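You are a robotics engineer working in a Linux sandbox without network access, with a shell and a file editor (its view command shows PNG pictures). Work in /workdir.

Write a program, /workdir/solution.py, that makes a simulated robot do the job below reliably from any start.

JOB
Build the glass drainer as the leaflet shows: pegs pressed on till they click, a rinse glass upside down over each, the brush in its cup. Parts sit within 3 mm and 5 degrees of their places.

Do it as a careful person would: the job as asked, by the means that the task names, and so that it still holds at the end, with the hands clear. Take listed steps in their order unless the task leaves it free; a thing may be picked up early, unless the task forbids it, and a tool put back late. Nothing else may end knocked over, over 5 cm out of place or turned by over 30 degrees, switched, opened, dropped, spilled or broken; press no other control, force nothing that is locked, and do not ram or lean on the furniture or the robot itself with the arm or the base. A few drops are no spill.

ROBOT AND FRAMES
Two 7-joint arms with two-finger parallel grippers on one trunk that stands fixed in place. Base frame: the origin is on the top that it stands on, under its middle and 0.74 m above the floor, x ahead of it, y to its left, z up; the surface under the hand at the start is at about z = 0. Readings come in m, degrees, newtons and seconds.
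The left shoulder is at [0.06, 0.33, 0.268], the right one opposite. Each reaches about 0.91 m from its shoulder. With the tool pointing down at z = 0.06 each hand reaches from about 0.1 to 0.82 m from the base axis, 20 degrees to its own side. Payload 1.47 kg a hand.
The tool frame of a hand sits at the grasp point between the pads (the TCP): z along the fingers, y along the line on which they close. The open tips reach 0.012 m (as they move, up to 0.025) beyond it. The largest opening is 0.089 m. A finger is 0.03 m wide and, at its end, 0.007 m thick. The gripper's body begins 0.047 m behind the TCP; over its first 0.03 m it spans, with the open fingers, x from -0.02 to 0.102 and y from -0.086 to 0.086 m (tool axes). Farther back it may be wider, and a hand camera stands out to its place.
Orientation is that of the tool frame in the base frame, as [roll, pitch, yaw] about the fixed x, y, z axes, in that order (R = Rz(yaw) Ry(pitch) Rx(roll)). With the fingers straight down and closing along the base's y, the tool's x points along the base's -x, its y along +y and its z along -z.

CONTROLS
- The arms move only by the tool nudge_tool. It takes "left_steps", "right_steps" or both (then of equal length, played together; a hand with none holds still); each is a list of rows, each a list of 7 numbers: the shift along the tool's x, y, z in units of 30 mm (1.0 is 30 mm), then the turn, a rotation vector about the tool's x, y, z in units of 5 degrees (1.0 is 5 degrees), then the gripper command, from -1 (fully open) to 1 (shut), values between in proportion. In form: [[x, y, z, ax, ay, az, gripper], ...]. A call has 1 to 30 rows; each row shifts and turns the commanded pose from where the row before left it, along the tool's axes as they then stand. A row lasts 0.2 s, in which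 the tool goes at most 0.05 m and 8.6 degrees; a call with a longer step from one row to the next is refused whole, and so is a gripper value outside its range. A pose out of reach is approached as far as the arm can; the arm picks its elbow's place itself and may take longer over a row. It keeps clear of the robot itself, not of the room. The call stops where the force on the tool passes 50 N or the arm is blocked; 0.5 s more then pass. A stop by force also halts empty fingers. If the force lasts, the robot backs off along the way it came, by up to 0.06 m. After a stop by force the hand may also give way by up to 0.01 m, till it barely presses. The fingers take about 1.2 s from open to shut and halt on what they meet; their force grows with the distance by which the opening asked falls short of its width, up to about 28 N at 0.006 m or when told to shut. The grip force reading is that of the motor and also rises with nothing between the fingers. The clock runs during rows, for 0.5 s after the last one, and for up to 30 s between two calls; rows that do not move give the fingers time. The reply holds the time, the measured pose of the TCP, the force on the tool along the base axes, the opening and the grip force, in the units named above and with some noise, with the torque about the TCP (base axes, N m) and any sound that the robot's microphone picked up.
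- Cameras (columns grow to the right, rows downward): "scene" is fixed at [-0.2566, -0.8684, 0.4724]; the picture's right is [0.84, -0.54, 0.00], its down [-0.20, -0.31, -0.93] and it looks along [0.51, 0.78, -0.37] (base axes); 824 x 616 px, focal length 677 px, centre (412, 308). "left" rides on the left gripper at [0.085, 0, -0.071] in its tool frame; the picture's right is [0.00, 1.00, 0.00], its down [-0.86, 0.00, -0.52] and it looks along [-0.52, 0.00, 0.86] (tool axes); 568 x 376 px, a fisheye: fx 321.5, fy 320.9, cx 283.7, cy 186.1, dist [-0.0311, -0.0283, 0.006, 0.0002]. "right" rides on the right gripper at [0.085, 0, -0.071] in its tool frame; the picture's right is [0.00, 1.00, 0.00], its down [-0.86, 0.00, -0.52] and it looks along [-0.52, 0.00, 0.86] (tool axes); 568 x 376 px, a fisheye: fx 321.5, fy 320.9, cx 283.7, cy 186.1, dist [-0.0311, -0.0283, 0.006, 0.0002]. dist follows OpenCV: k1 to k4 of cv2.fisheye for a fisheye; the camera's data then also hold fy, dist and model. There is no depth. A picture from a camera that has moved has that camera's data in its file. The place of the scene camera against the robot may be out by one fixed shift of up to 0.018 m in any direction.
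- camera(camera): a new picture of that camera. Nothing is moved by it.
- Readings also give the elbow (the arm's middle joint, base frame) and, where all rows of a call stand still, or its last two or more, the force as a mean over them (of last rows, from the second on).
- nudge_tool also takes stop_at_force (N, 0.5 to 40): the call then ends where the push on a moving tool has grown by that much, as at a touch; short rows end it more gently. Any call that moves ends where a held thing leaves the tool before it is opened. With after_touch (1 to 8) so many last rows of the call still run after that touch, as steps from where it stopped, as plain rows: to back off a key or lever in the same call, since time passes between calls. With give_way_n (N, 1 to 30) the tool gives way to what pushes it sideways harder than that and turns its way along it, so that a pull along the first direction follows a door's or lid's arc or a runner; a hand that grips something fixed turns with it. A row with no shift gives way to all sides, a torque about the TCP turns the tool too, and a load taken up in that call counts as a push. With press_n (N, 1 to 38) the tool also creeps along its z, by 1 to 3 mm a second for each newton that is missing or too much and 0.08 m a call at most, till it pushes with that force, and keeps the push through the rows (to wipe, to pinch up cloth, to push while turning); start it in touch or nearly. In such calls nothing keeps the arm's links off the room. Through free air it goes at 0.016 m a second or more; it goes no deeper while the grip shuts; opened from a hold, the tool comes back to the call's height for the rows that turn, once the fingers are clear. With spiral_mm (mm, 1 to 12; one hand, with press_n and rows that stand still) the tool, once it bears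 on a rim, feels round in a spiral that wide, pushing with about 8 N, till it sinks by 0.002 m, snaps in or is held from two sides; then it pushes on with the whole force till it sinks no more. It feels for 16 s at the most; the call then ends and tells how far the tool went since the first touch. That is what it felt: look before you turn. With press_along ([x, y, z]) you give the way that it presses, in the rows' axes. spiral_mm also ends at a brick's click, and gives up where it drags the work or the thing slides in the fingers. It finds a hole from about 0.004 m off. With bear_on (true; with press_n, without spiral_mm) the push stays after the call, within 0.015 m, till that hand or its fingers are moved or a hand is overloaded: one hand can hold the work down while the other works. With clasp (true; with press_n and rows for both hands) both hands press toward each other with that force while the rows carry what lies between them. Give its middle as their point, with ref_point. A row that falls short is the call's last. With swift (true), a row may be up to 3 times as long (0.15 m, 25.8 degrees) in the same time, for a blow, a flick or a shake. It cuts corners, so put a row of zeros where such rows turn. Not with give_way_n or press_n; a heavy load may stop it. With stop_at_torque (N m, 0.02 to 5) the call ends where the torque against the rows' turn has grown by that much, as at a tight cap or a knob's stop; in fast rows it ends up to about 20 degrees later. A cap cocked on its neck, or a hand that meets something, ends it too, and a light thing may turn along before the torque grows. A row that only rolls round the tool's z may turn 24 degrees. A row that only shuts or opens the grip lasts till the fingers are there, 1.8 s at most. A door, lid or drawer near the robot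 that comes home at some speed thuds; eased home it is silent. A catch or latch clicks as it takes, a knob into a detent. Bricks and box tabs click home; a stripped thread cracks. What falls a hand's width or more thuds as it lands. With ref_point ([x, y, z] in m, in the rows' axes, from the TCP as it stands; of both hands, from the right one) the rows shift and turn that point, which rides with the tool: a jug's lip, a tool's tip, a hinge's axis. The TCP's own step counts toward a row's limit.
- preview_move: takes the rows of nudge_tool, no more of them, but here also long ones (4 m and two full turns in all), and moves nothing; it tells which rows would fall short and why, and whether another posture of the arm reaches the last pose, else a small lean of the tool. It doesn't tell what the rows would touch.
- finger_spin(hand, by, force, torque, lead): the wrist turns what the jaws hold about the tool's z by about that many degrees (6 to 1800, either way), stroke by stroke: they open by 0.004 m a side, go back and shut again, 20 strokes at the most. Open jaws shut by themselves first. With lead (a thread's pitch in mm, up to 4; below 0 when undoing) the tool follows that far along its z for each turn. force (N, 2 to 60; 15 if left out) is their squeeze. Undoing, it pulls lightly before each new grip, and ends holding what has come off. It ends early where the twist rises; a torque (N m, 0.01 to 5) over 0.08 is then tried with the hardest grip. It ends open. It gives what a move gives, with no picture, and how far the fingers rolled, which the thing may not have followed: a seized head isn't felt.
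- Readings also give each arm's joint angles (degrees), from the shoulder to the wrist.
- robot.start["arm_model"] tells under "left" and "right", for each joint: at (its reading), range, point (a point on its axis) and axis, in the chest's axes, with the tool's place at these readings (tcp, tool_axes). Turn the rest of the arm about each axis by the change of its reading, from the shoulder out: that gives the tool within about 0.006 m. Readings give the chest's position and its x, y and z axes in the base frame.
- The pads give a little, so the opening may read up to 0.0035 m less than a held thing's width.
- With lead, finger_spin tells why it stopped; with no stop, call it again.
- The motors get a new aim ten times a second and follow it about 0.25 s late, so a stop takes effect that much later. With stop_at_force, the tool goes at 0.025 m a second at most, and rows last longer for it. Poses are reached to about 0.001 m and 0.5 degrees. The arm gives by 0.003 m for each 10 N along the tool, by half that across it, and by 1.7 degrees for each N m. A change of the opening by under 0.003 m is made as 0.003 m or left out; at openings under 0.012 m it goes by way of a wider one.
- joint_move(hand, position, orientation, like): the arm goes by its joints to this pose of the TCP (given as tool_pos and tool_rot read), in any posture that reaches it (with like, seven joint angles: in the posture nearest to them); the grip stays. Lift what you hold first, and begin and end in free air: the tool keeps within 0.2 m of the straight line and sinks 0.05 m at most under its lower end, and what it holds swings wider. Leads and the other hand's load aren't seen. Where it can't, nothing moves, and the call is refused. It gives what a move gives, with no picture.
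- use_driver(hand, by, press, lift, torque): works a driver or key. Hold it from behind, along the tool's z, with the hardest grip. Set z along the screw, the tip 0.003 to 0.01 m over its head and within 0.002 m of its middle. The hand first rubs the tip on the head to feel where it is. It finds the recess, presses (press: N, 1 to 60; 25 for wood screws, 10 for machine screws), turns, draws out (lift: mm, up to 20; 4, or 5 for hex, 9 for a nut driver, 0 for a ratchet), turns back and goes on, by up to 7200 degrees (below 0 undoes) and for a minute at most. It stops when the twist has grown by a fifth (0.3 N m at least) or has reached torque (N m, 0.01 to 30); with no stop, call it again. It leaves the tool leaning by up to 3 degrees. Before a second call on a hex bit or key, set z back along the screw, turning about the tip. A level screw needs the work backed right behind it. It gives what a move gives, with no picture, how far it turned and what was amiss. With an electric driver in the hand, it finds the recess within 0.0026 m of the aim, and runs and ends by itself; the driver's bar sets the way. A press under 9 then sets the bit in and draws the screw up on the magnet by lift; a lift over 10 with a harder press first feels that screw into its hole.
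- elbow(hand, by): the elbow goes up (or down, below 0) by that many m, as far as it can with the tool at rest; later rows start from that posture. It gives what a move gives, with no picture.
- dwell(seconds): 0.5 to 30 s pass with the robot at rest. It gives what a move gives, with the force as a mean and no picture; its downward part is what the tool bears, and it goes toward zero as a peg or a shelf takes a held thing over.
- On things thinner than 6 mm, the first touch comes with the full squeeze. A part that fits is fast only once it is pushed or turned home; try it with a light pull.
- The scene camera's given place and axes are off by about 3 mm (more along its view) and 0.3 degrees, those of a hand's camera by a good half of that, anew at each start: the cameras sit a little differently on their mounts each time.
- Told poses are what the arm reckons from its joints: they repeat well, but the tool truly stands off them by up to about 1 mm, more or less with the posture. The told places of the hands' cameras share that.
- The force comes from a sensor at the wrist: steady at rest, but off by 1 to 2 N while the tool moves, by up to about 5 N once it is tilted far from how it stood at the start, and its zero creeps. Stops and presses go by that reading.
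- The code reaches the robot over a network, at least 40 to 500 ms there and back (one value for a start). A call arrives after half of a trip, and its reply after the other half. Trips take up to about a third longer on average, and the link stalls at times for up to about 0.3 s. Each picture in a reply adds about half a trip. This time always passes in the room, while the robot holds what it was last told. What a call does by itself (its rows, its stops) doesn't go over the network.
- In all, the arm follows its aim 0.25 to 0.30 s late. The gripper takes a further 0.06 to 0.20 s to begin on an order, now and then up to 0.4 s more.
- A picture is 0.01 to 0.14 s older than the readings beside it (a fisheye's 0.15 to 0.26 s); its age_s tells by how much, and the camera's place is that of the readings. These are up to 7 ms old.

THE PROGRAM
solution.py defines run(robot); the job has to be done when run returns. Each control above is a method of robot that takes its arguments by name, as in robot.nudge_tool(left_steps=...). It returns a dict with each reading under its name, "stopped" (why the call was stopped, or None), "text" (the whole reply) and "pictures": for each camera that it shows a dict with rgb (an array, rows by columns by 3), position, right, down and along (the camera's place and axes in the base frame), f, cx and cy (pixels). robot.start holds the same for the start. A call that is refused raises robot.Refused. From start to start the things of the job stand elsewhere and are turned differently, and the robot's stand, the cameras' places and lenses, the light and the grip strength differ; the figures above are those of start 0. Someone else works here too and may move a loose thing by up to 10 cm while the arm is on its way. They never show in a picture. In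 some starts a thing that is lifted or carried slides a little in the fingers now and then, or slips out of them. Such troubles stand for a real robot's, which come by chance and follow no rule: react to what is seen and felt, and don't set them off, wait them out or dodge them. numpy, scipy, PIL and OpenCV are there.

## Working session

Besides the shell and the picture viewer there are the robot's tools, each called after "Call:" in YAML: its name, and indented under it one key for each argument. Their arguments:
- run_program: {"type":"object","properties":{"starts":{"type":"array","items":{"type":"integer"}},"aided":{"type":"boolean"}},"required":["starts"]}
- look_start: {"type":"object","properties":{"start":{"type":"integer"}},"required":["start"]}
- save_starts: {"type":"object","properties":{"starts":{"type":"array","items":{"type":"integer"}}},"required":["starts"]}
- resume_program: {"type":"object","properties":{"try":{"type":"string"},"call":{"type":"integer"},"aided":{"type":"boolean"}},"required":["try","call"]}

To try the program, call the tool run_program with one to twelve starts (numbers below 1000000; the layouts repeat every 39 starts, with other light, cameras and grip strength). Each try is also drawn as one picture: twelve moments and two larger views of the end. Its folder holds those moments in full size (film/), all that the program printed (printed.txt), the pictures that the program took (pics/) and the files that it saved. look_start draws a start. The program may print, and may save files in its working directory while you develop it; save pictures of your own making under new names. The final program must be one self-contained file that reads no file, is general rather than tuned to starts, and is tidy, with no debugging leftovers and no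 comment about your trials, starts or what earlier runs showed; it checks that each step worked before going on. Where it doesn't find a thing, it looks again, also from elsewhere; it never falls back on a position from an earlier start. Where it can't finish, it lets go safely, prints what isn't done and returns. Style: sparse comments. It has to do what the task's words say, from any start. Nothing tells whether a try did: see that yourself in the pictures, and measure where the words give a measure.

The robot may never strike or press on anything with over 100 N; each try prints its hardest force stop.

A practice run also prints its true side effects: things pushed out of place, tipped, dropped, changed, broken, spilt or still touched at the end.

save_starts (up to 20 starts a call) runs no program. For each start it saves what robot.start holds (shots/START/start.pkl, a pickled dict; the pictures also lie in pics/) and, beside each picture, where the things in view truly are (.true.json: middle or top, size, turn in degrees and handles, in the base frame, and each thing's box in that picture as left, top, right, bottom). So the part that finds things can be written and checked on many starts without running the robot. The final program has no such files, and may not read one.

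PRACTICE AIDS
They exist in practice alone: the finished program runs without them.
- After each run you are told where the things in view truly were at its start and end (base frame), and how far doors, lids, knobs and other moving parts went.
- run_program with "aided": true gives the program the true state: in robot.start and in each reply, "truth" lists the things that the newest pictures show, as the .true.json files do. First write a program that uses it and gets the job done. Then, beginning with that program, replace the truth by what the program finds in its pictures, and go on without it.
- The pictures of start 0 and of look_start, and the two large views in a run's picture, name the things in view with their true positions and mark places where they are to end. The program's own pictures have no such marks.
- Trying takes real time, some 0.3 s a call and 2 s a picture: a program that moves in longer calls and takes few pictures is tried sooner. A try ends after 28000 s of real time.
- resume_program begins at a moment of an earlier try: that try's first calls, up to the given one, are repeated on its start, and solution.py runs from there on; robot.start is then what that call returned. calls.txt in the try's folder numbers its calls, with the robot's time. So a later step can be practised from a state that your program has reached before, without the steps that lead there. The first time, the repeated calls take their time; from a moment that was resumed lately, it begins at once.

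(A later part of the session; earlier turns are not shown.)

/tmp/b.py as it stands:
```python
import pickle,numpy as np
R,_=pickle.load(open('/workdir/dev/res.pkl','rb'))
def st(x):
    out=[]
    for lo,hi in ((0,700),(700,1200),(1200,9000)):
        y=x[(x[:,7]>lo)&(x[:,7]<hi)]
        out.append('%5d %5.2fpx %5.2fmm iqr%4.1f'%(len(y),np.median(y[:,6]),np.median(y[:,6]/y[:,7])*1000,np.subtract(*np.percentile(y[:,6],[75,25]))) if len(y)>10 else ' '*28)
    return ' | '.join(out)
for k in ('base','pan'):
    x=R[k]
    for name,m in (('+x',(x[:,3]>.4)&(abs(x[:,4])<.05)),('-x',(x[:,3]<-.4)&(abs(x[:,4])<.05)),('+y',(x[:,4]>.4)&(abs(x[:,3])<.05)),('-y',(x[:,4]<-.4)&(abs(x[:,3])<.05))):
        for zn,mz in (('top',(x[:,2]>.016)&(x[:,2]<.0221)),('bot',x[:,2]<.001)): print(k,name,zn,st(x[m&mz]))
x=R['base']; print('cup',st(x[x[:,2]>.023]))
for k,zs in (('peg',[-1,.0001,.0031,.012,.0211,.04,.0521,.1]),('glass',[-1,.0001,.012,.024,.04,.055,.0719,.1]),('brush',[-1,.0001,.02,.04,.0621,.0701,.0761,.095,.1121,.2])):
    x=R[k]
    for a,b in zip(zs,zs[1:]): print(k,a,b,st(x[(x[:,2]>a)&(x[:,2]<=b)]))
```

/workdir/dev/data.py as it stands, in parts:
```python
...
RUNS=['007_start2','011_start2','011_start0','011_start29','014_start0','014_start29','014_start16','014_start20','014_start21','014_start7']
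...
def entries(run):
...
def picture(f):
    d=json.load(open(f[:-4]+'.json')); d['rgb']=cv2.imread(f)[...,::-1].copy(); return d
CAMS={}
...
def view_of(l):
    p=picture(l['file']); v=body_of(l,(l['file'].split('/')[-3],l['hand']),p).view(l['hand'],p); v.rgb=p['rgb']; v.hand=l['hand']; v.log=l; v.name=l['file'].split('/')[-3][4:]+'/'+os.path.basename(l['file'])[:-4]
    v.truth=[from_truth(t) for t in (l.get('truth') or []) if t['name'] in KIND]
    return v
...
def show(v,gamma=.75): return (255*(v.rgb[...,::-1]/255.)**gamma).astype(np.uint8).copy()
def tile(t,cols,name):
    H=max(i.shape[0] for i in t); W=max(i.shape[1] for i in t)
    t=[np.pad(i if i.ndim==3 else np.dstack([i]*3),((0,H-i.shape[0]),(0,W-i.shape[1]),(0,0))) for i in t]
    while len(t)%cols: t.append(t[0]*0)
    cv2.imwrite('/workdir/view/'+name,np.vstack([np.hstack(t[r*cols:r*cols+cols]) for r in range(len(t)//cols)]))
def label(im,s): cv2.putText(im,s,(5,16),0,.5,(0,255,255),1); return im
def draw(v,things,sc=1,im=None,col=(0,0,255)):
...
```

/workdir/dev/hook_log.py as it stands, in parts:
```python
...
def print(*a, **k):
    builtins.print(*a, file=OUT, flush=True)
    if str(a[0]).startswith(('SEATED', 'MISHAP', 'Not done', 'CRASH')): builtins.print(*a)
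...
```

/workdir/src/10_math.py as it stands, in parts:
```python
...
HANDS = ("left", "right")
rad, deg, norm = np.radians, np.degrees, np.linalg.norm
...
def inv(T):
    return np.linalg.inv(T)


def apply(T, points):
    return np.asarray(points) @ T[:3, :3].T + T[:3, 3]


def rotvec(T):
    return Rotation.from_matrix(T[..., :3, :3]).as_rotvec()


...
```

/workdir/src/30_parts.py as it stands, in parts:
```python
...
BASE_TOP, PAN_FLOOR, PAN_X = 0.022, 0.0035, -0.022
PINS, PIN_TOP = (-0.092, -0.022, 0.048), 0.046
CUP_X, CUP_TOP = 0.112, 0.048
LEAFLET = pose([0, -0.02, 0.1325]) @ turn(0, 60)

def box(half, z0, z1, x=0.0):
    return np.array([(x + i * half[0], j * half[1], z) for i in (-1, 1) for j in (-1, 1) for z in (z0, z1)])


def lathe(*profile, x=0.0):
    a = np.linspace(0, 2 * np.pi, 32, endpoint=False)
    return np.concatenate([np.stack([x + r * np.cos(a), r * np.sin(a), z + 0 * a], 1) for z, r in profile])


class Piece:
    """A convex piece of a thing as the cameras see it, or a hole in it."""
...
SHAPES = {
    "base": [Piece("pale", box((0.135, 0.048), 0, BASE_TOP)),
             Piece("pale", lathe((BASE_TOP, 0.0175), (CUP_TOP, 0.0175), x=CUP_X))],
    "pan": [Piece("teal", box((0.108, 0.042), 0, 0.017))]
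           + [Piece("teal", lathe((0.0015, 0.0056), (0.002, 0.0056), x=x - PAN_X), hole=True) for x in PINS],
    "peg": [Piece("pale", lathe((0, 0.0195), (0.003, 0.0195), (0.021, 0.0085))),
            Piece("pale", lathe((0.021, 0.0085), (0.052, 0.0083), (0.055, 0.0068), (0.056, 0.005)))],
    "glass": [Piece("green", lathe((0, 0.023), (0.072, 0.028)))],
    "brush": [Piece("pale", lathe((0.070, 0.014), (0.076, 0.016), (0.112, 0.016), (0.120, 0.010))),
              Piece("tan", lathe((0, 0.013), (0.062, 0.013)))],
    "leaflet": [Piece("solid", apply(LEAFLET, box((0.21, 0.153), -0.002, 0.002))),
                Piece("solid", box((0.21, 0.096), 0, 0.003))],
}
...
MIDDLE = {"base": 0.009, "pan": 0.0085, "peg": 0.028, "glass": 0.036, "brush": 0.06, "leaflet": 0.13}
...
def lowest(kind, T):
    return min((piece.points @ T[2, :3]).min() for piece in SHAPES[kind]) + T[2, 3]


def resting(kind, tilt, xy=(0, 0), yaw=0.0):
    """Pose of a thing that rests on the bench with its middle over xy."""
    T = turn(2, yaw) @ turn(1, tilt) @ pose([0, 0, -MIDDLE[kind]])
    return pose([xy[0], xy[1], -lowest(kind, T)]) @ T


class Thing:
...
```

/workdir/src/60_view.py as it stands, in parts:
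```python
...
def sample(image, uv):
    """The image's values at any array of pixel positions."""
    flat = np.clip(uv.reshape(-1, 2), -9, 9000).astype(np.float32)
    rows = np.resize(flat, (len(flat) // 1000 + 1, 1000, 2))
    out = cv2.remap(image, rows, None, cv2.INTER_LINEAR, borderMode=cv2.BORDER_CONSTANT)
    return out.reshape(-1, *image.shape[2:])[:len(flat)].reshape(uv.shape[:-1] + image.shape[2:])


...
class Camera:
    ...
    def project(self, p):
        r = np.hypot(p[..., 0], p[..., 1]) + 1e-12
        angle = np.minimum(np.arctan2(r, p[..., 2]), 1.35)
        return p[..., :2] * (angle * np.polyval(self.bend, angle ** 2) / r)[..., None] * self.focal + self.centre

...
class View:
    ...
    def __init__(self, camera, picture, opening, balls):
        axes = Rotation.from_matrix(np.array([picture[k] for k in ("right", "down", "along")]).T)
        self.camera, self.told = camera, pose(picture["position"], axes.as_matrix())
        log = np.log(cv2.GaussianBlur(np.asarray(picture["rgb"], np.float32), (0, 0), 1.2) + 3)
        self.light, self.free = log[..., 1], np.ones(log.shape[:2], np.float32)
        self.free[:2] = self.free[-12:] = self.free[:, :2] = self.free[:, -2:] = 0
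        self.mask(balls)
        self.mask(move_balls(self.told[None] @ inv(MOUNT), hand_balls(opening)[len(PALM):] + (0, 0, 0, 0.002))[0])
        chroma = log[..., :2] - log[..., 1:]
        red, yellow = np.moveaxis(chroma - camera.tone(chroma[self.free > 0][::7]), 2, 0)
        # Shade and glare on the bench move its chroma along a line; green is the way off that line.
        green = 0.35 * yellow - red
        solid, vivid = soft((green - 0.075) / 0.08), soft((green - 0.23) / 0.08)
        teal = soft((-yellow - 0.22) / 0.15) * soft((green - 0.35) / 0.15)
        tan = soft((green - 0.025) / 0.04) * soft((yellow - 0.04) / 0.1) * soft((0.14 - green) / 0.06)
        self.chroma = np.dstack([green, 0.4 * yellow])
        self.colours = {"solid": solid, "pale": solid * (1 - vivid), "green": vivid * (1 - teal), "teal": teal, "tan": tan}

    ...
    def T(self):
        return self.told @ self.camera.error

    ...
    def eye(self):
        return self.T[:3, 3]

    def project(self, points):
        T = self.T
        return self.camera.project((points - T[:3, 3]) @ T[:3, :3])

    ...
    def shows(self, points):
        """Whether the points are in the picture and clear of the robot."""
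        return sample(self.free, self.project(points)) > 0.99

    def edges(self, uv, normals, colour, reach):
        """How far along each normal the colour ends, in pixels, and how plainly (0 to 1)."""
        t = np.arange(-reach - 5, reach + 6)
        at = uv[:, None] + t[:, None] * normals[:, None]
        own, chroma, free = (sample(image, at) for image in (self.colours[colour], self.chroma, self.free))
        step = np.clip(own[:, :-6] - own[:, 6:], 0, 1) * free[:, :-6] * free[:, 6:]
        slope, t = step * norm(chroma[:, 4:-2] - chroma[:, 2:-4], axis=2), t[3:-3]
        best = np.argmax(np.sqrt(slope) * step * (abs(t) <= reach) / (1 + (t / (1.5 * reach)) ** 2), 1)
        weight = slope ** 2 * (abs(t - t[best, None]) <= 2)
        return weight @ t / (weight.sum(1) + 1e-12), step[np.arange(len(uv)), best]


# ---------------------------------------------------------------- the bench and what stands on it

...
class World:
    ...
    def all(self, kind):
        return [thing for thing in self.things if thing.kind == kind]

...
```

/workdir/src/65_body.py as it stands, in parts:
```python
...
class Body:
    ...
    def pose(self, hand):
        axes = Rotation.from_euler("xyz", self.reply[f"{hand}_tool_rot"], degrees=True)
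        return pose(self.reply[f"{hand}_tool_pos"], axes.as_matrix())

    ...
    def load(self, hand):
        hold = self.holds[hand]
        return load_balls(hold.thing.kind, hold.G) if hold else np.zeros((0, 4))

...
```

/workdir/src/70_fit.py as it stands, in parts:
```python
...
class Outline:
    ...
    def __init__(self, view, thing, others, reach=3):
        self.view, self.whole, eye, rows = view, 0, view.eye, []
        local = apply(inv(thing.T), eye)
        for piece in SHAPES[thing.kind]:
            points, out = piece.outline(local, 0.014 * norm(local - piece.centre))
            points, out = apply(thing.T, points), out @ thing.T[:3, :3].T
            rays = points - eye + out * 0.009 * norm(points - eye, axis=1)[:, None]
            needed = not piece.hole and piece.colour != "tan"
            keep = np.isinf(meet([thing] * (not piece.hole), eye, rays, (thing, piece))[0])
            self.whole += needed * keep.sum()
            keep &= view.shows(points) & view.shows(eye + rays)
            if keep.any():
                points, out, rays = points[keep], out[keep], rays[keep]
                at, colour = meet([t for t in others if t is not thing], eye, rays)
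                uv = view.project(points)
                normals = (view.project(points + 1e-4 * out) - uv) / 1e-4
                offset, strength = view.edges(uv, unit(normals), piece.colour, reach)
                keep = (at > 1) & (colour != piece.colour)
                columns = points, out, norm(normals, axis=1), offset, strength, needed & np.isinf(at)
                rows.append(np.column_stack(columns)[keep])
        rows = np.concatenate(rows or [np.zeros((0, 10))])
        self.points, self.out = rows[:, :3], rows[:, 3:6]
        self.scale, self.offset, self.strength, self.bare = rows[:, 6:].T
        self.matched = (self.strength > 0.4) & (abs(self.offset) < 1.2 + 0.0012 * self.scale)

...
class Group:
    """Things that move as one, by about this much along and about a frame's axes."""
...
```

```bash
cd /workdir; python3 - <<'E'
s=open('src/60_view.py').read()
a=s.index("    def edges"); b=s.index("# ---------------------------------------------------------------- the bench and what")
s=s[:a]+'''    def edges(self, uv, normals, colour, bare, reach):
        """How far along each normal a thing ends, in pixels, and how plainly (0 to 1); bare: maybe against the bench."""
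        t, n = np.arange(-reach - 6, reach + 7), np.arange(len(uv))
        at = uv[:, None] + t[:, None] * normals[:, None]
        own, solid, free, rgb = (sample(m, at) for m in (self.colours[colour], self.colours["solid"], self.free, self.rgb))
        if colour != "tan":
            own = np.where((bare & (solid.min(1) < 0.3))[:, None], solid, own)
        t, free = t[3:-3], free[:, :-6] * free[:, 6:] * (abs(t[3:-3]) <= reach)
        step = np.clip(own[:, :-6] - own[:, 6:], 0, 1) * free
        best = np.argmax(step * (0.3 + own[:, 2:-4] - own[:, 4:-2]) / (1 + (t / (1.5 * reach)) ** 2), 1)
        contrast = rgb[n, best] - rgb[n, best + 6]
        contrast = contrast - MODE * contrast.mean(1, keepdims=True)
        slope = np.maximum(0, ((rgb[:, 2:-4] - rgb[:, 4:-2]) * contrast[:, None]).sum(2))
        weight = slope ** 3 * (abs(t - t[best, None]) <= 3) + 1e-6 * (t == t[best, None])
        return weight @ t / weight.sum(1), step[n, best]


MODE=0
'''+s[b:]
s=s.replace('''        log = np.log(cv2.GaussianBlur(np.asarray(picture["rgb"], np.float32), (0, 0), 1.2) + 3)
''','''        self.rgb = cv2.GaussianBlur(np.asarray(picture["rgb"], np.float32), (0, 0), 0.7)
        log = np.log(cv2.GaussianBlur(self.rgb, (0, 0), 1.0) + 3)
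''').replace("        self.chroma = np.dstack([green, 0.4 * yellow])\n","")
open('src/60_view.py','w').write(s)
s=open('src/70_fit.py').read()
s=s.replace("piece.colour, reach)","piece.colour, np.isinf(at), reach)")
open('src/70_fit.py','w').write(s)
s=open('dev/data.py').read()
s=s.replace("v.rgb=p['rgb']","v.raw=p['rgb']").replace("v.rgb[","v.raw[")
open('dev/data.py','w').write(s)
E
cp /tmp/a.py dev/resid.py; cp /tmp/b.py dev/resid2.py; python3 dev/resid.py; python3 dev/resid2.py
```

```text
007_start2 [[1.42, 0.34, -1.54, -0.18, 0.07, 0.18], [0.19, -1.76, -0.01, -0.09, -0.12, 0.11]]
011_start2 [[1.6, 0.55, -1.71, -0.13, 0.08, 0.18], [0.49, -2.13, 0.29, -0.07, -0.12, 0.09]]
011_start0 [[0.91, -0.22, 0.82, -0.11, 0.06, 0.05], [2.01, 0.01, 0.02, -0.19, 0.09, 0.15]]
011_start29 [[0.82, 1.29, -4.59, -0.0, -0.02, 0.02], [-0.66, -0.99, -2.04, 0.05, -0.02, -0.03]]
014_start0 [[0.78, -0.66, 1.27, -0.11, 0.08, 0.12], [1.75, 0.15, 0.09, -0.18, 0.11, 0.2]]
014_start29 [[-0.16, 0.9, -4.41, -0.08, -0.0, 0.09], [-0.8, -1.73, -2.03, -0.03, 0.0, -0.03]]
014_start16 [[-0.97, 1.78, -2.2, -0.2, 0.11, -0.29], [-0.2, 1.1, 3.82, -0.21, -0.03, -0.23]]
014_start20 [[-0.03, -0.95, 1.45, -0.1, -0.02, 0.19], [-1.56, 0.17, 0.4, -0.17, 0.28, 0.05]]
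014_start21 [[0.27, 2.78, -0.26, -0.11, 0.15, 0.04], [1.94, -1.18, -1.77, -0.04, 0.17, -0.21]]
014_start7 [[1.19, 0.77, 0.01, -0.11, 0.03, -0.17], [-0.58, 0.53, -1.61, -0.19, 0.2, 0.09]]
base +x top   155 -0.01px -0.01mm iqr 0.5 |   303  0.21px  0.22mm iqr 0.9 |   220  1.42px  0.88mm iqr 0.9
base +x bot    26 -0.89px -1.52mm iqr 0.3 |   353 -0.85px -0.86mm iqr 3.1 |   100  0.10px  0.07mm iqr 1.0
base -x top   231 -0.22px -0.37mm iqr 0.9 |   407 -0.40px -0.47mm iqr 0.7 |   123 -0.55px -0.41mm iqr 0.9
base -x bot    53 -1.07px -1.80mm iqr 1.5 |   161 -2.97px -2.89mm iqr 1.9 |   176 -1.07px -0.61mm iqr 2.1
base +y top   530 -0.62px -0.99mm iqr 0.6 |   591 -0.46px -0.54mm iqr 1.0 |  1920 -0.58px -0.36mm iqr 1.2
base +y bot   365 -1.03px -1.59mm iqr 1.3 |   626 -1.15px -1.29mm iqr 1.6 |   961 -2.00px -1.47mm iqr 2.0
base -y top   457 -0.44px -0.71mm iqr 0.6 |   635 -0.69px -0.72mm iqr 0.8 |  2120 -0.56px -0.36mm iqr 1.1
base -y bot   218 -1.58px -2.33mm iqr 0.4 |   597 -1.74px -2.21mm iqr 1.4 |   341 -2.72px -1.37mm iqr 3.4
pan +x top   126 -0.50px -0.87mm iqr 0.7 |    50 -0.40px -0.44mm iqr 0.5 |   366 -0.50px -0.37mm iqr 0.6
pan +x bot   167  0.28px  0.43mm iqr 1.9 |    37 -0.04px -0.06mm iqr 1.2 |                             
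pan -x top   234 -0.77px -1.32mm iqr 1.0 |    67  0.07px  0.07mm iqr 0.5 |   295  0.34px  0.25mm iqr 0.9
pan -x bot    87 -0.18px -0.32mm iqr 1.2 |    75 -0.35px -0.40mm iqr 0.4 |                             
pan +y top   364 -0.23px -0.39mm iqr 0.8 |   174 -0.24px -0.32mm iqr 0.9 |  1214  0.12px  0.06mm iqr 0.9
pan +y bot   429 -0.02px -0.03mm iqr 0.4 |   148 -0.20px -0.28mm iqr 0.4 |                             
pan -y top   422 -0.17px -0.31mm iqr 0.8 |   162  0.75px  0.84mm iqr 0.6 |  1213 -0.15px -0.08mm iqr 0.8
pan -y bot   336  0.09px  0.16mm iqr 0.9 |   153  0.41px  0.58mm iqr 1.9 |                             
cup    87  0.12px  0.19mm iqr 2.2 |   174 -0.35px -0.38mm iqr 1.6 |   227 -0.35px -0.25mm iqr 1.3
peg -1 0.0001   648  0.21px  0.37mm iqr 0.6 |   584  0.17px  0.19mm iqr 0.9 |  2370  0.44px  0.27mm iqr 1.1
peg 0.0001 0.0031   187  0.19px  0.32mm iqr 0.6 |   192  0.34px  0.37mm iqr 1.1 |  1481  1.01px  0.62mm iqr 1.2
peg 0.0031 0.012   179  0.04px  0.06mm iqr 0.8 |   261  0.21px  0.23mm iqr 0.8 |   480  0.55px  0.33mm iqr 1.3
peg 0.012 0.0211   238  0.32px  0.55mm iqr 1.0 |   306  0.19px  0.20mm iqr 0.9 |   498  0.46px  0.29mm iqr 1.6
peg 0.0211 0.04   390  0.02px  0.03mm iqr 0.7 |   486  0.04px  0.03mm iqr 0.8 |  1205  0.42px  0.24mm iqr 1.3
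peg 0.04 0.0521   299 -0.12px -0.22mm iqr 0.9 |   387  0.02px  0.02mm iqr 1.0 |  1310  0.35px  0.19mm iqr 1.3
peg 0.0521 0.1   235 -0.26px -0.46mm iqr 0.9 |   252 -0.13px -0.15mm iqr 0.8 |   969  0.43px  0.24mm iqr 1.9
glass -1 0.0001   747 -0.48px -0.82mm iqr 1.3 |  1311 -0.57px -0.62mm iqr 1.5 |   945 -0.30px -0.20mm iqr 2.1
glass 0.0001 0.012   244  0.07px  0.14mm iqr 0.8 |   366  0.27px  0.25mm iqr 0.9 |   236  0.49px  0.37mm iqr 1.3
glass 0.012 0.024   234 -0.03px -0.07mm iqr 0.7 |   327  0.24px  0.26mm iqr 0.9 |   275  0.51px  0.36mm iqr 1.1
glass 0.024 0.04   289 -0.15px -0.28mm iqr 0.8 |   333  0.11px  0.12mm iqr 1.2 |   415  0.54px  0.38mm iqr 1.5
glass 0.04 0.055   225 -0.18px -0.27mm iqr 0.8 |   237  0.08px  0.07mm iqr 1.1 |   380  0.53px  0.32mm iqr 1.6
glass 0.055 0.0719   212 -0.08px -0.14mm iqr 0.8 |   226  0.15px  0.16mm iqr 1.3 |   406  0.44px  0.27mm iqr 1.8
glass 0.0719 0.1   543  0.34px  0.60mm iqr 1.1 |  1154  0.32px  0.35mm iqr 1.3 |  1255  0.55px  0.30mm iqr 2.1
brush -1 0.0001   163 -1.21px -2.02mm iqr 3.1 |   175 -0.87px -0.87mm iqr 1.9 |   124 -1.29px -1.04mm iqr 2.0
brush 0.0001 0.02   126 -0.65px -1.10mm iqr 1.5 |   173 -0.46px -0.44mm iqr 1.5 |   114 -0.29px -0.22mm iqr 1.7
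brush 0.02 0.04   123 -0.40px -0.75mm iqr 1.5 |   125 -0.55px -0.54mm iqr 1.1 |   168 -0.14px -0.10mm iqr 1.1
brush 0.04 0.0621   152 -0.43px -0.84mm iqr 2.2 |   121 -0.39px -0.39mm iqr 1.6 |   212 -0.30px -0.23mm iqr 1.6
brush 0.0621 0.0701    37  1.04px  2.15mm iqr 4.7 |    20 -5.39px -5.70mm iqr 5.1 |    29 -6.51px -4.65mm iqr 2.4
brush 0.0701 0.0761    34 -1.72px -2.65mm iqr 1.3 |    96 -0.81px -0.91mm iqr 1.7 |   100 -3.96px -2.63mm iqr 4.7
brush 0.0761 0.095    49 -0.22px -0.35mm iqr 1.1 |   112 -0.18px -0.20mm iqr 1.6 |   139  0.06px  0.04mm iqr 1.8
brush 0.095 0.1121    44  0.03px  0.06mm iqr 0.9 |   204 -0.39px -0.44mm iqr 1.3 |   152 -0.13px -0.08mm iqr 2.0
brush 0.1121 0.2    36  0.10px  0.17mm iqr 0.5 |    40  0.25px  0.30mm iqr 0.9 |    58  0.29px  0.19mm iqr 1.4
```

```bash
cd /workdir; cat > /tmp/a.py <<'E'
import sys; sys.path.insert(0,'/workdir/dev')
from data import *
_,CAL=pickle.load(open('dev/res.pkl','rb'))
out=[]
for r in ['014_start0','014_start21','014_start16','014_start7']:
    for l in entries(r):
        if any(l['holds'].values()): continue
        v=view_of(l); v.camera.error=CAL[r][l['hand']]
        for t in v.truth:
            if t.kind=='base':
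                e=apply(inv(t.T),v.eye)
                for sx in (-1,1):
                  for sy in (-1,1):
                    c=np.array([sx*.135,sy*.048,.01]); d=norm(e-c)
                    if d<.24 and (e[1]*sy>.1) and v.shows(apply(t.T,c+np.array([[0,0,0],[.02,0,0],[-.02,0,0],[0,.02,0],[0,-.02,0]]))).all(): out.append((d,v,t,c))
out.sort(key=lambda o:o[0]); ims=[]
print(len(out))
for d,v,t,c in out[::2][:8]:
    im=cv2.resize(show(v,.55),None,fx=5,fy=5,interpolation=cv2.INTER_CUBIC); im=draw(v,[t],5,im); u=(v.project(apply(t.T,c))*5).astype(int)
    im=np.pad(im,((250,250),(250,250),(0,0)))[u[1]:u[1]+480,u[0]:u[0]+480].copy(); ims.append(label(im,v.name+' %.2f'%d))
tile(ims,4,'a.jpg')
E
python3 /tmp/a.py
```

```text
5
```

View /workdir/view/a.jpg

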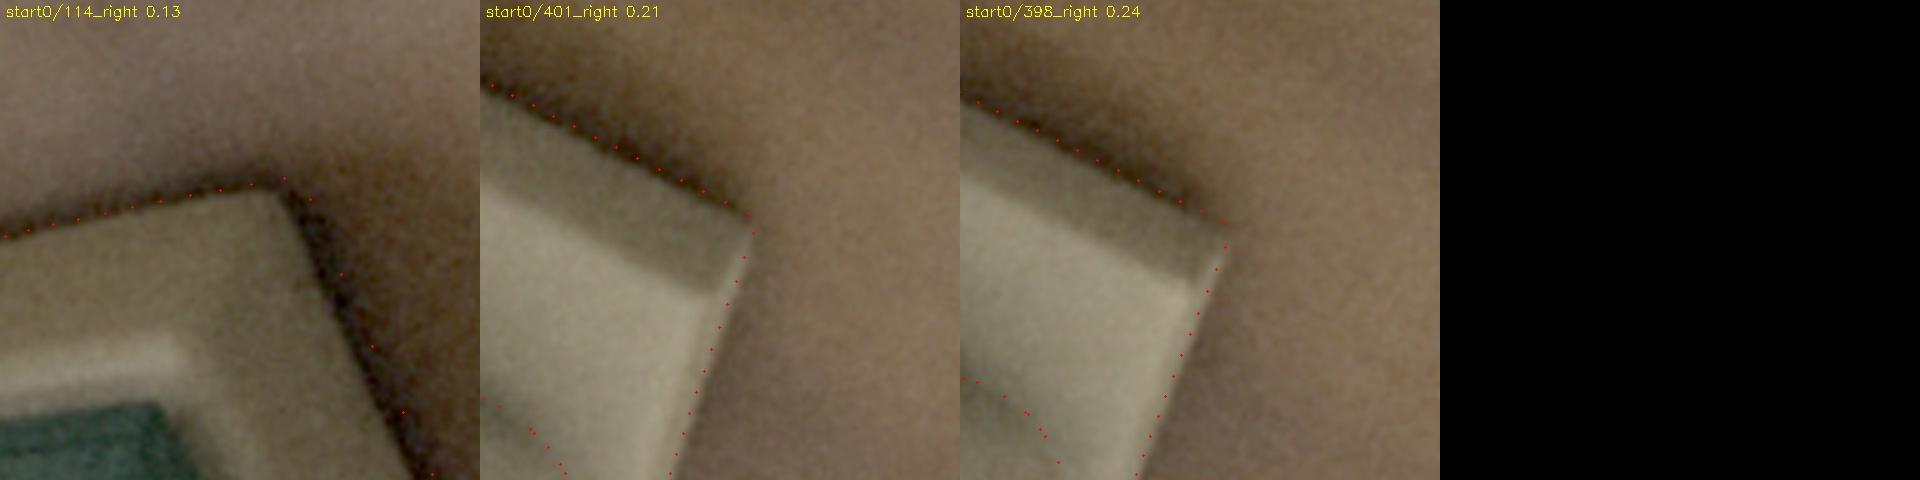

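```bash
cd /workdir; cat > dev/resid3.py <<'E'
import pickle,numpy as np
R,_=pickle.load(open('/workdir/dev/res.pkl','rb'))
def reg(x,F,names):
    F=np.column_stack(F)*x[:,7:8]/1000; F=np.column_stack([F,np.ones(len(F))]); o=x[:,6]; s=np.zeros(F.shape[1]); sp=np.hypot(.6,.0005*x[:,7])
    for k in (4,3,2,2,2,2):
        w=1/sp**2/(1+((o-F@s)/k/sp)**2)**2; s=np.linalg.solve(F.T*w@F+np.eye(len(s))*.1,F.T*w@o)
    print(len(x),dict(zip(names+['px'],s.round(2).tolist())),'mad',np.median(abs(o-F@s)).round(2),np.median(abs(o)).round(2))
x=R['base']; x=x[(x[:,2]<.0221)&((abs(x[:,0])>.131)|(abs(x[:,1])>.043))]; n=x[:,3:6]; top=x[:,2]>.011
reg(x,[abs(n[:,0]),abs(n[:,1]),n[:,2]*top,n[:,2]*~top,-(abs(n).sum(1)-1),n[:,0]],['hx','hy','z1','z0','r','x'])
reg(x,[abs(n[:,0]),abs(n[:,1]),n[:,2]*~top,-(abs(n).sum(1)-1)],['hx','hy','z0','r'])
x=R['pan']; n=x[:,3:6]; top=x[:,2]>.008
reg(x,[abs(n[:,0]),abs(n[:,1]),n[:,2]*top,n[:,2]*~top],['hx','hy','z1','z0'])
x=R['glass']; n=x[:,3:6]; r=np.hypot(n[:,0],n[:,1]); t=x[:,2]/.072
reg(x,[r*(1-t),r*t,n[:,2]*(1-t),n[:,2]*t,-(r+abs(n[:,2])-1)*(t<.01)],['r0','r1','z0','z1','round'])
x=R['peg']; n=x[:,3:6]; r=np.hypot(n[:,0],n[:,1]); z=x[:,2]; t=np.clip((z-.003)/.018,0,1)
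reg(x,[r*(z<.001),r*(1-t)*(z>=.001),r*t*(z<.022),r*(z>.022),n[:,2]*(z<.001),n[:,2]*(z>.05)],['r0','r3','r21','stem','z0','z1'])
E
python3 dev/resid3.py; python3 - <<'E'
import json,glob
for f in glob.glob('/workdir/shots/0/pics/*scene.true.json'):
    for t in json.load(open(f)): print(t)
E
```

```text
12262 {'hx': 1.11, 'hy': 0.36, 'z1': 0.16, 'z0': 2.58, 'r': 2.01, 'x': 0.36, 'px': -0.44} mad 0.43 0.8
12262 {'hx': 1.28, 'hy': 0.41, 'z0': 2.63, 'r': 1.99, 'px': -0.46} mad 0.44 0.8
6277 {'hx': 0.11, 'hy': 0.26, 'z1': -0.19, 'z0': -0.34, 'px': -0.27} mad 0.42 0.43
10360 {'r0': 0.73, 'r1': 0.3, 'z0': 0.23, 'z1': 0.65, 'round': 2.65, 'px': -0.25} mad 0.62 0.71
12957 {'r0': 0.49, 'r3': 0.75, 'r21': 0.52, 'stem': 0.34, 'z0': -0.09, 'z1': 0.03, 'px': -0.19} mad 0.54 0.62
time_s
things
```

```bash
cd /workdir; python3 - <<'E'
s=open('src/30_parts.py').read()
s=s.replace('''def box(half, z0, z1, x=0.0):
    return np.array([(x + i * half[0], j * half[1], z) for i in (-1, 1) for j in (-1, 1) for z in (z0, z1)])
''','''def box(x, y, z0, z1, bevel=0.0):
    corners = np.array(list(itertools.product((-1, 1), repeat=3)))
    halves = np.array([x, y, (z1 - z0) / 2]) - bevel * (1 - np.eye(3))
    return np.unique((corners * halves[:, None]).reshape(-1, 3), axis=0) + (z0 + z1) / 2 * Z
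''')
s=s.replace("box((0.135, 0.048), 0, BASE_TOP)","box(0.136, 0.0483, 0.003, BASE_TOP, 0.0012)").replace("box((0.108, 0.042), 0, 0.017)","box(0.108, 0.0422, 0, 0.017)")
s=s.replace("box((0.21, 0.153), -0.002, 0.002)","box(0.21, 0.153, -0.002, 0.002)").replace("box((0.21, 0.096), 0, 0.003)","box(0.21, 0.096, 0, 0.003)")
s=s.replace("lathe((0, 0.0195), (0.003, 0.0195), (0.021, 0.0085))","lathe((0, 0.02), (0.003, 0.0202), (0.021, 0.009))").replace("lathe((0.021, 0.0085), (0.052, 0.0083), (0.055, 0.0068), (0.056, 0.005))","lathe((0.021, 0.0089), (0.052, 0.0086), (0.055, 0.007), (0.056, 0.005))")
s=s.replace('Piece("green", lathe((0, 0.023), (0.072, 0.028)))','Piece("green", lathe((0, 0.022), (0.002, 0.0238), (0.0723, 0.0284)))')
s=s.replace("lathe((0.070, 0.014), (0.076, 0.016), (0.112, 0.016), (0.120, 0.010))","lathe((0.072, 0.012), (0.078, 0.016), (0.112, 0.016), (0.120, 0.010))").replace("lathe((0, 0.013), (0.062, 0.013))","lathe((0, 0.011), (0.004, 0.0125), (0.062, 0.0128))")
s=s.replace("return pose([xy[0], xy[1], -lowest(kind, T)]) @ T","return pose([xy[0], xy[1], -lowest(kind, T) if tilt else MIDDLE[kind]]) @ T")
s=s.replace("CUP_X, CUP_TOP = 0.112,","CUP_X, CUP_TOP = 0.1125,")
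open('src/30_parts.py','w').write(s)
s=open('src/60_view.py').read()
s=s.replace("        contrast = contrast - MODE * contrast.mean(1, keepdims=True)\n","").replace("MODE=0\n","").replace("return weight @ t / weight.sum(1), step","return weight @ t / weight.sum(1) + 0.25, step")
open('src/60_view.py','w').write(s)
E
cat > dev/bundle.py <<'E'
import sys; sys.path.insert(0,'/workdir/dev')
from data import *
import time,copy
_,CAL=pickle.load(open('dev/res.pkl','rb'))
for r in RUNS:
    L=[l for l in entries(r)]
    k=next((i for i,l in enumerate(L) if l['who'][1] not in('begin','look')),len(L))
    V=[view_of(l) for l in L[:k]]
    tr=[]
    for v in V:
        for t in v.truth:
            if not any(norm(t.middle-o.middle)<.02 and o.kind==t.kind for o in tr): tr.append(t)
    th=[Thing(t.kind,t.T.copy()) for t in tr]; t0=time.time()
    cams=[CAMS[r,h] for h in HANDS]
    fit([Group([t]) for t in th],V,th,cameras=cams)
    print(r,len(V),' '.join('%s%s'%(t.kind[:2],np.round((t.middle-o.middle)[:2]*1000,1).tolist()) for t,o in sorted(zip(th,tr),key=lambda p:p[0].kind)))
    print('    ',[np.r_[c.error[:3,3]*1000,deg(rotvec(c.error))].round(2).tolist() for c in cams])
    print('    ',[np.r_[c[:3,3]*1000,deg(rotvec(c))].round(2).tolist() for c in CAL[r].values()])
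E
python3 dev/resid.py >/dev/null; python3 dev/resid3.py; python3 dev/bundle.py
```

```text
12268 {'hx': 0.08, 'hy': 0.0, 'z1': 0.66, 'z0': -0.42, 'r': 0.88, 'x': 0.29, 'px': -0.15} mad 0.37 0.39
12268 {'hx': 0.09, 'hy': -0.06, 'z0': 0.1, 'r': 0.02, 'px': -0.11} mad 0.36 0.39
6292 {'hx': 0.18, 'hy': 0.1, 'z1': -0.1, 'z0': -0.24, 'px': -0.07} mad 0.41 0.41
10075 {'r0': -0.15, 'r1': 0.0, 'z0': 0.27, 'z1': 0.64, 'round': -0.02, 'px': -0.0} mad 0.55 0.58
13047 {'r0': -0.12, 'r3': 0.09, 'r21': 0.11, 'stem': -0.02, 'z0': -0.01, 'z1': 0.35, 'px': 0.04} mad 0.51 0.52
007_start2 11 ba[0.0, -0.3] br[0.5, -1.9] gl[-0.0, 0.3] gl[0.3, -0.8] gl[0.4, -1.3] le[1.7, -2.0] pa[-0.2, -0.4] pe[-0.2, 0.0] pe[-0.3, 0.4] pe[-0.3, -0.0]
     [[1.42, 0.63, -0.93, -0.12, 0.07, 0.06], [-0.46, -0.15, -0.57, -0.05, -0.09, -0.03]]
     [[1.45, 0.61, -1.57, -0.15, 0.08, 0.15], [0.45, -0.4, -0.88, -0.09, -0.17, -0.03]]
011_start2 11 ba[0.0, 0.1] br[0.7, -1.4] gl[0.2, -0.2] gl[0.6, 0.1] gl[1.0, -0.3] le[1.6, -1.6] pa[-0.1, -0.1] pe[-0.3, 0.4] pe[-0.3, 0.8] pe[-0.3, 0.2]
     [[1.65, 0.49, -1.03, -0.11, 0.1, 0.07], [-0.15, -0.11, -0.64, -0.05, -0.08, -0.04]]
     [[1.49, 0.8, -1.69, -0.1, 0.1, 0.15], [0.78, -0.93, -1.32, -0.15, -0.19, -0.06]]
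011_start0 14 ba[-0.1, -2.6] br[-0.7, -1.7] gl[0.1, -1.9] gl[0.1, -1.8] gl[0.2, -1.0] le[1.4, -1.7] pa[1.3, -0.4] pe[-0.2, -1.4] pe[-0.3, -1.5] pe[-0.2, -0.9]
     [[0.65, -0.12, 0.43, -0.1, 0.12, 0.12], [1.66, 0.33, 1.72, -0.02, 0.07, 0.15]]
     [[1.0, -0.16, 0.88, -0.12, 0.04, 0.07], [2.04, 0.89, 0.27, -0.07, 0.08, 0.13]]
011_start29 12 ba[-0.5, 0.5] br[0.5, 0.2] gl[0.5, 0.9] gl[-0.1, 0.3] gl[0.1, 0.9] le[0.3, 2.1] pa[-0.2, 0.4] pe[-0.5, 0.2] pe[-0.2, 0.1] pe[-1.0, -0.7]
     [[0.0, 1.1, -3.5, 0.03, -0.02, 0.08], [-0.44, -0.62, -1.58, 0.13, -0.01, -0.1]]
     [[0.48, 1.19, -4.43, 0.01, -0.0, 0.02], [-0.76, -0.92, -2.13, 0.05, -0.01, -0.03]]
014_start0 16 ba[0.1, -0.7] br[-0.4, -0.5] gl[0.1, -0.8] gl[0.4, -0.7] gl[0.2, -1.1] le[2.1, -1.1] pa[1.4, -0.6] pe[-0.3, -1.0] pe[0.2, -0.6] pe[-0.3, -0.8]
     [[0.61, 0.05, 1.2, -0.07, 0.16, 0.12], [2.85, 0.86, 0.45, -0.05, 0.03, 0.16]]
     [[0.63, -0.44, 0.94, -0.13, 0.09, 0.15], [1.78, 1.12, 0.37, -0.05, 0.12, 0.18]]
014_start29 13 ba[-0.3, 0.3] br[0.3, -0.2] gl[0.7, 0.6] gl[-0.3, 0.1] gl[-0.2, 0.9] le[1.0, 2.0] pa[0.2, 0.0] pe[-0.4, -0.1] pe[-0.2, 0.2] pe[-0.5, -0.9]
     [[-0.09, 1.42, -3.58, 0.0, -0.09, 0.12], [-0.65, -0.79, -1.7, 0.12, -0.01, -0.05]]
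     [[-0.18, 1.09, -4.44, -0.05, -0.0, 0.08], [-0.77, -1.32, -2.33, 0.02, -0.01, -0.01]]
014_start16 16 ba[-0.8, -0.9] br[-0.0, -0.5] gl[-0.3, 0.0] gl[1.0, -0.5] gl[-0.9, -0.2] le[0.7, -1.2] pa[0.5, 0.0] pe[-0.3, -0.4] pe[-0.2, -0.8] pe[0.0, -0.8]
     [[0.25, 2.94, -1.39, -0.05, 0.01, -0.23], [-0.19, 1.8, 4.5, -0.16, 0.01, -0.3]]
     [[-0.97, 2.35, -1.95, -0.15, 0.1, -0.24], [-0.23, 1.18, 3.75, -0.23, -0.01, -0.23]]
014_start20 12 ba[-0.7, -0.9] br[0.1, -0.8] gl[-0.5, -0.2] gl[0.2, -0.3] gl[0.7, -1.2] le[1.4, -2.1] pa[0.3, -0.6] pe[-1.4, 0.2] pe[-0.7, 0.0] pe[-1.3, -1.0]
     [[0.93, -0.29, 1.7, 0.01, -0.13, 0.17], [-1.16, 0.7, 1.12, -0.08, 0.22, -0.04]]
     [[0.01, -0.53, 1.37, -0.04, -0.02, 0.17], [-1.41, 0.14, 0.43, -0.19, 0.25, 0.05]]
014_start21 13 ba[-0.5, -0.1] br[-0.7, -0.8] gl[1.6, 0.9] gl[0.0, 0.8] gl[1.0, -0.3] le[1.4, -1.1] pa[0.4, -0.2] pe[0.0, 0.3] pe[-0.4, 0.5] pe[-0.0, 0.3]
     [[0.69, 2.88, -0.16, -0.09, 0.12, 0.06], [2.92, -0.89, -0.34, 0.03, 0.17, -0.19]]
     [[0.2, 2.82, -0.41, -0.11, 0.16, 0.05], [1.85, -0.96, -1.57, 0.01, 0.18, -0.17]]
014_start7 16 ba[-0.4, -0.3] br[0.1, 0.6] gl[0.2, 0.0] gl[0.5, 0.3] gl[1.0, -0.3] le[1.8, -0.3] pa[0.3, 0.4] pe[0.2, 0.2] pe[-0.7, 0.1] pe[1.0, -0.5]
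     [[1.36, 0.62, 1.19, -0.06, 0.04, -0.21], [0.48, 0.81, -0.44, -0.11, 0.15, 0.07]]
     [[1.07, 0.86, 0.09, -0.09, 0.05, -0.16], [-0.67, 0.5, -1.83, -0.17, 0.22, 0.12]]
```

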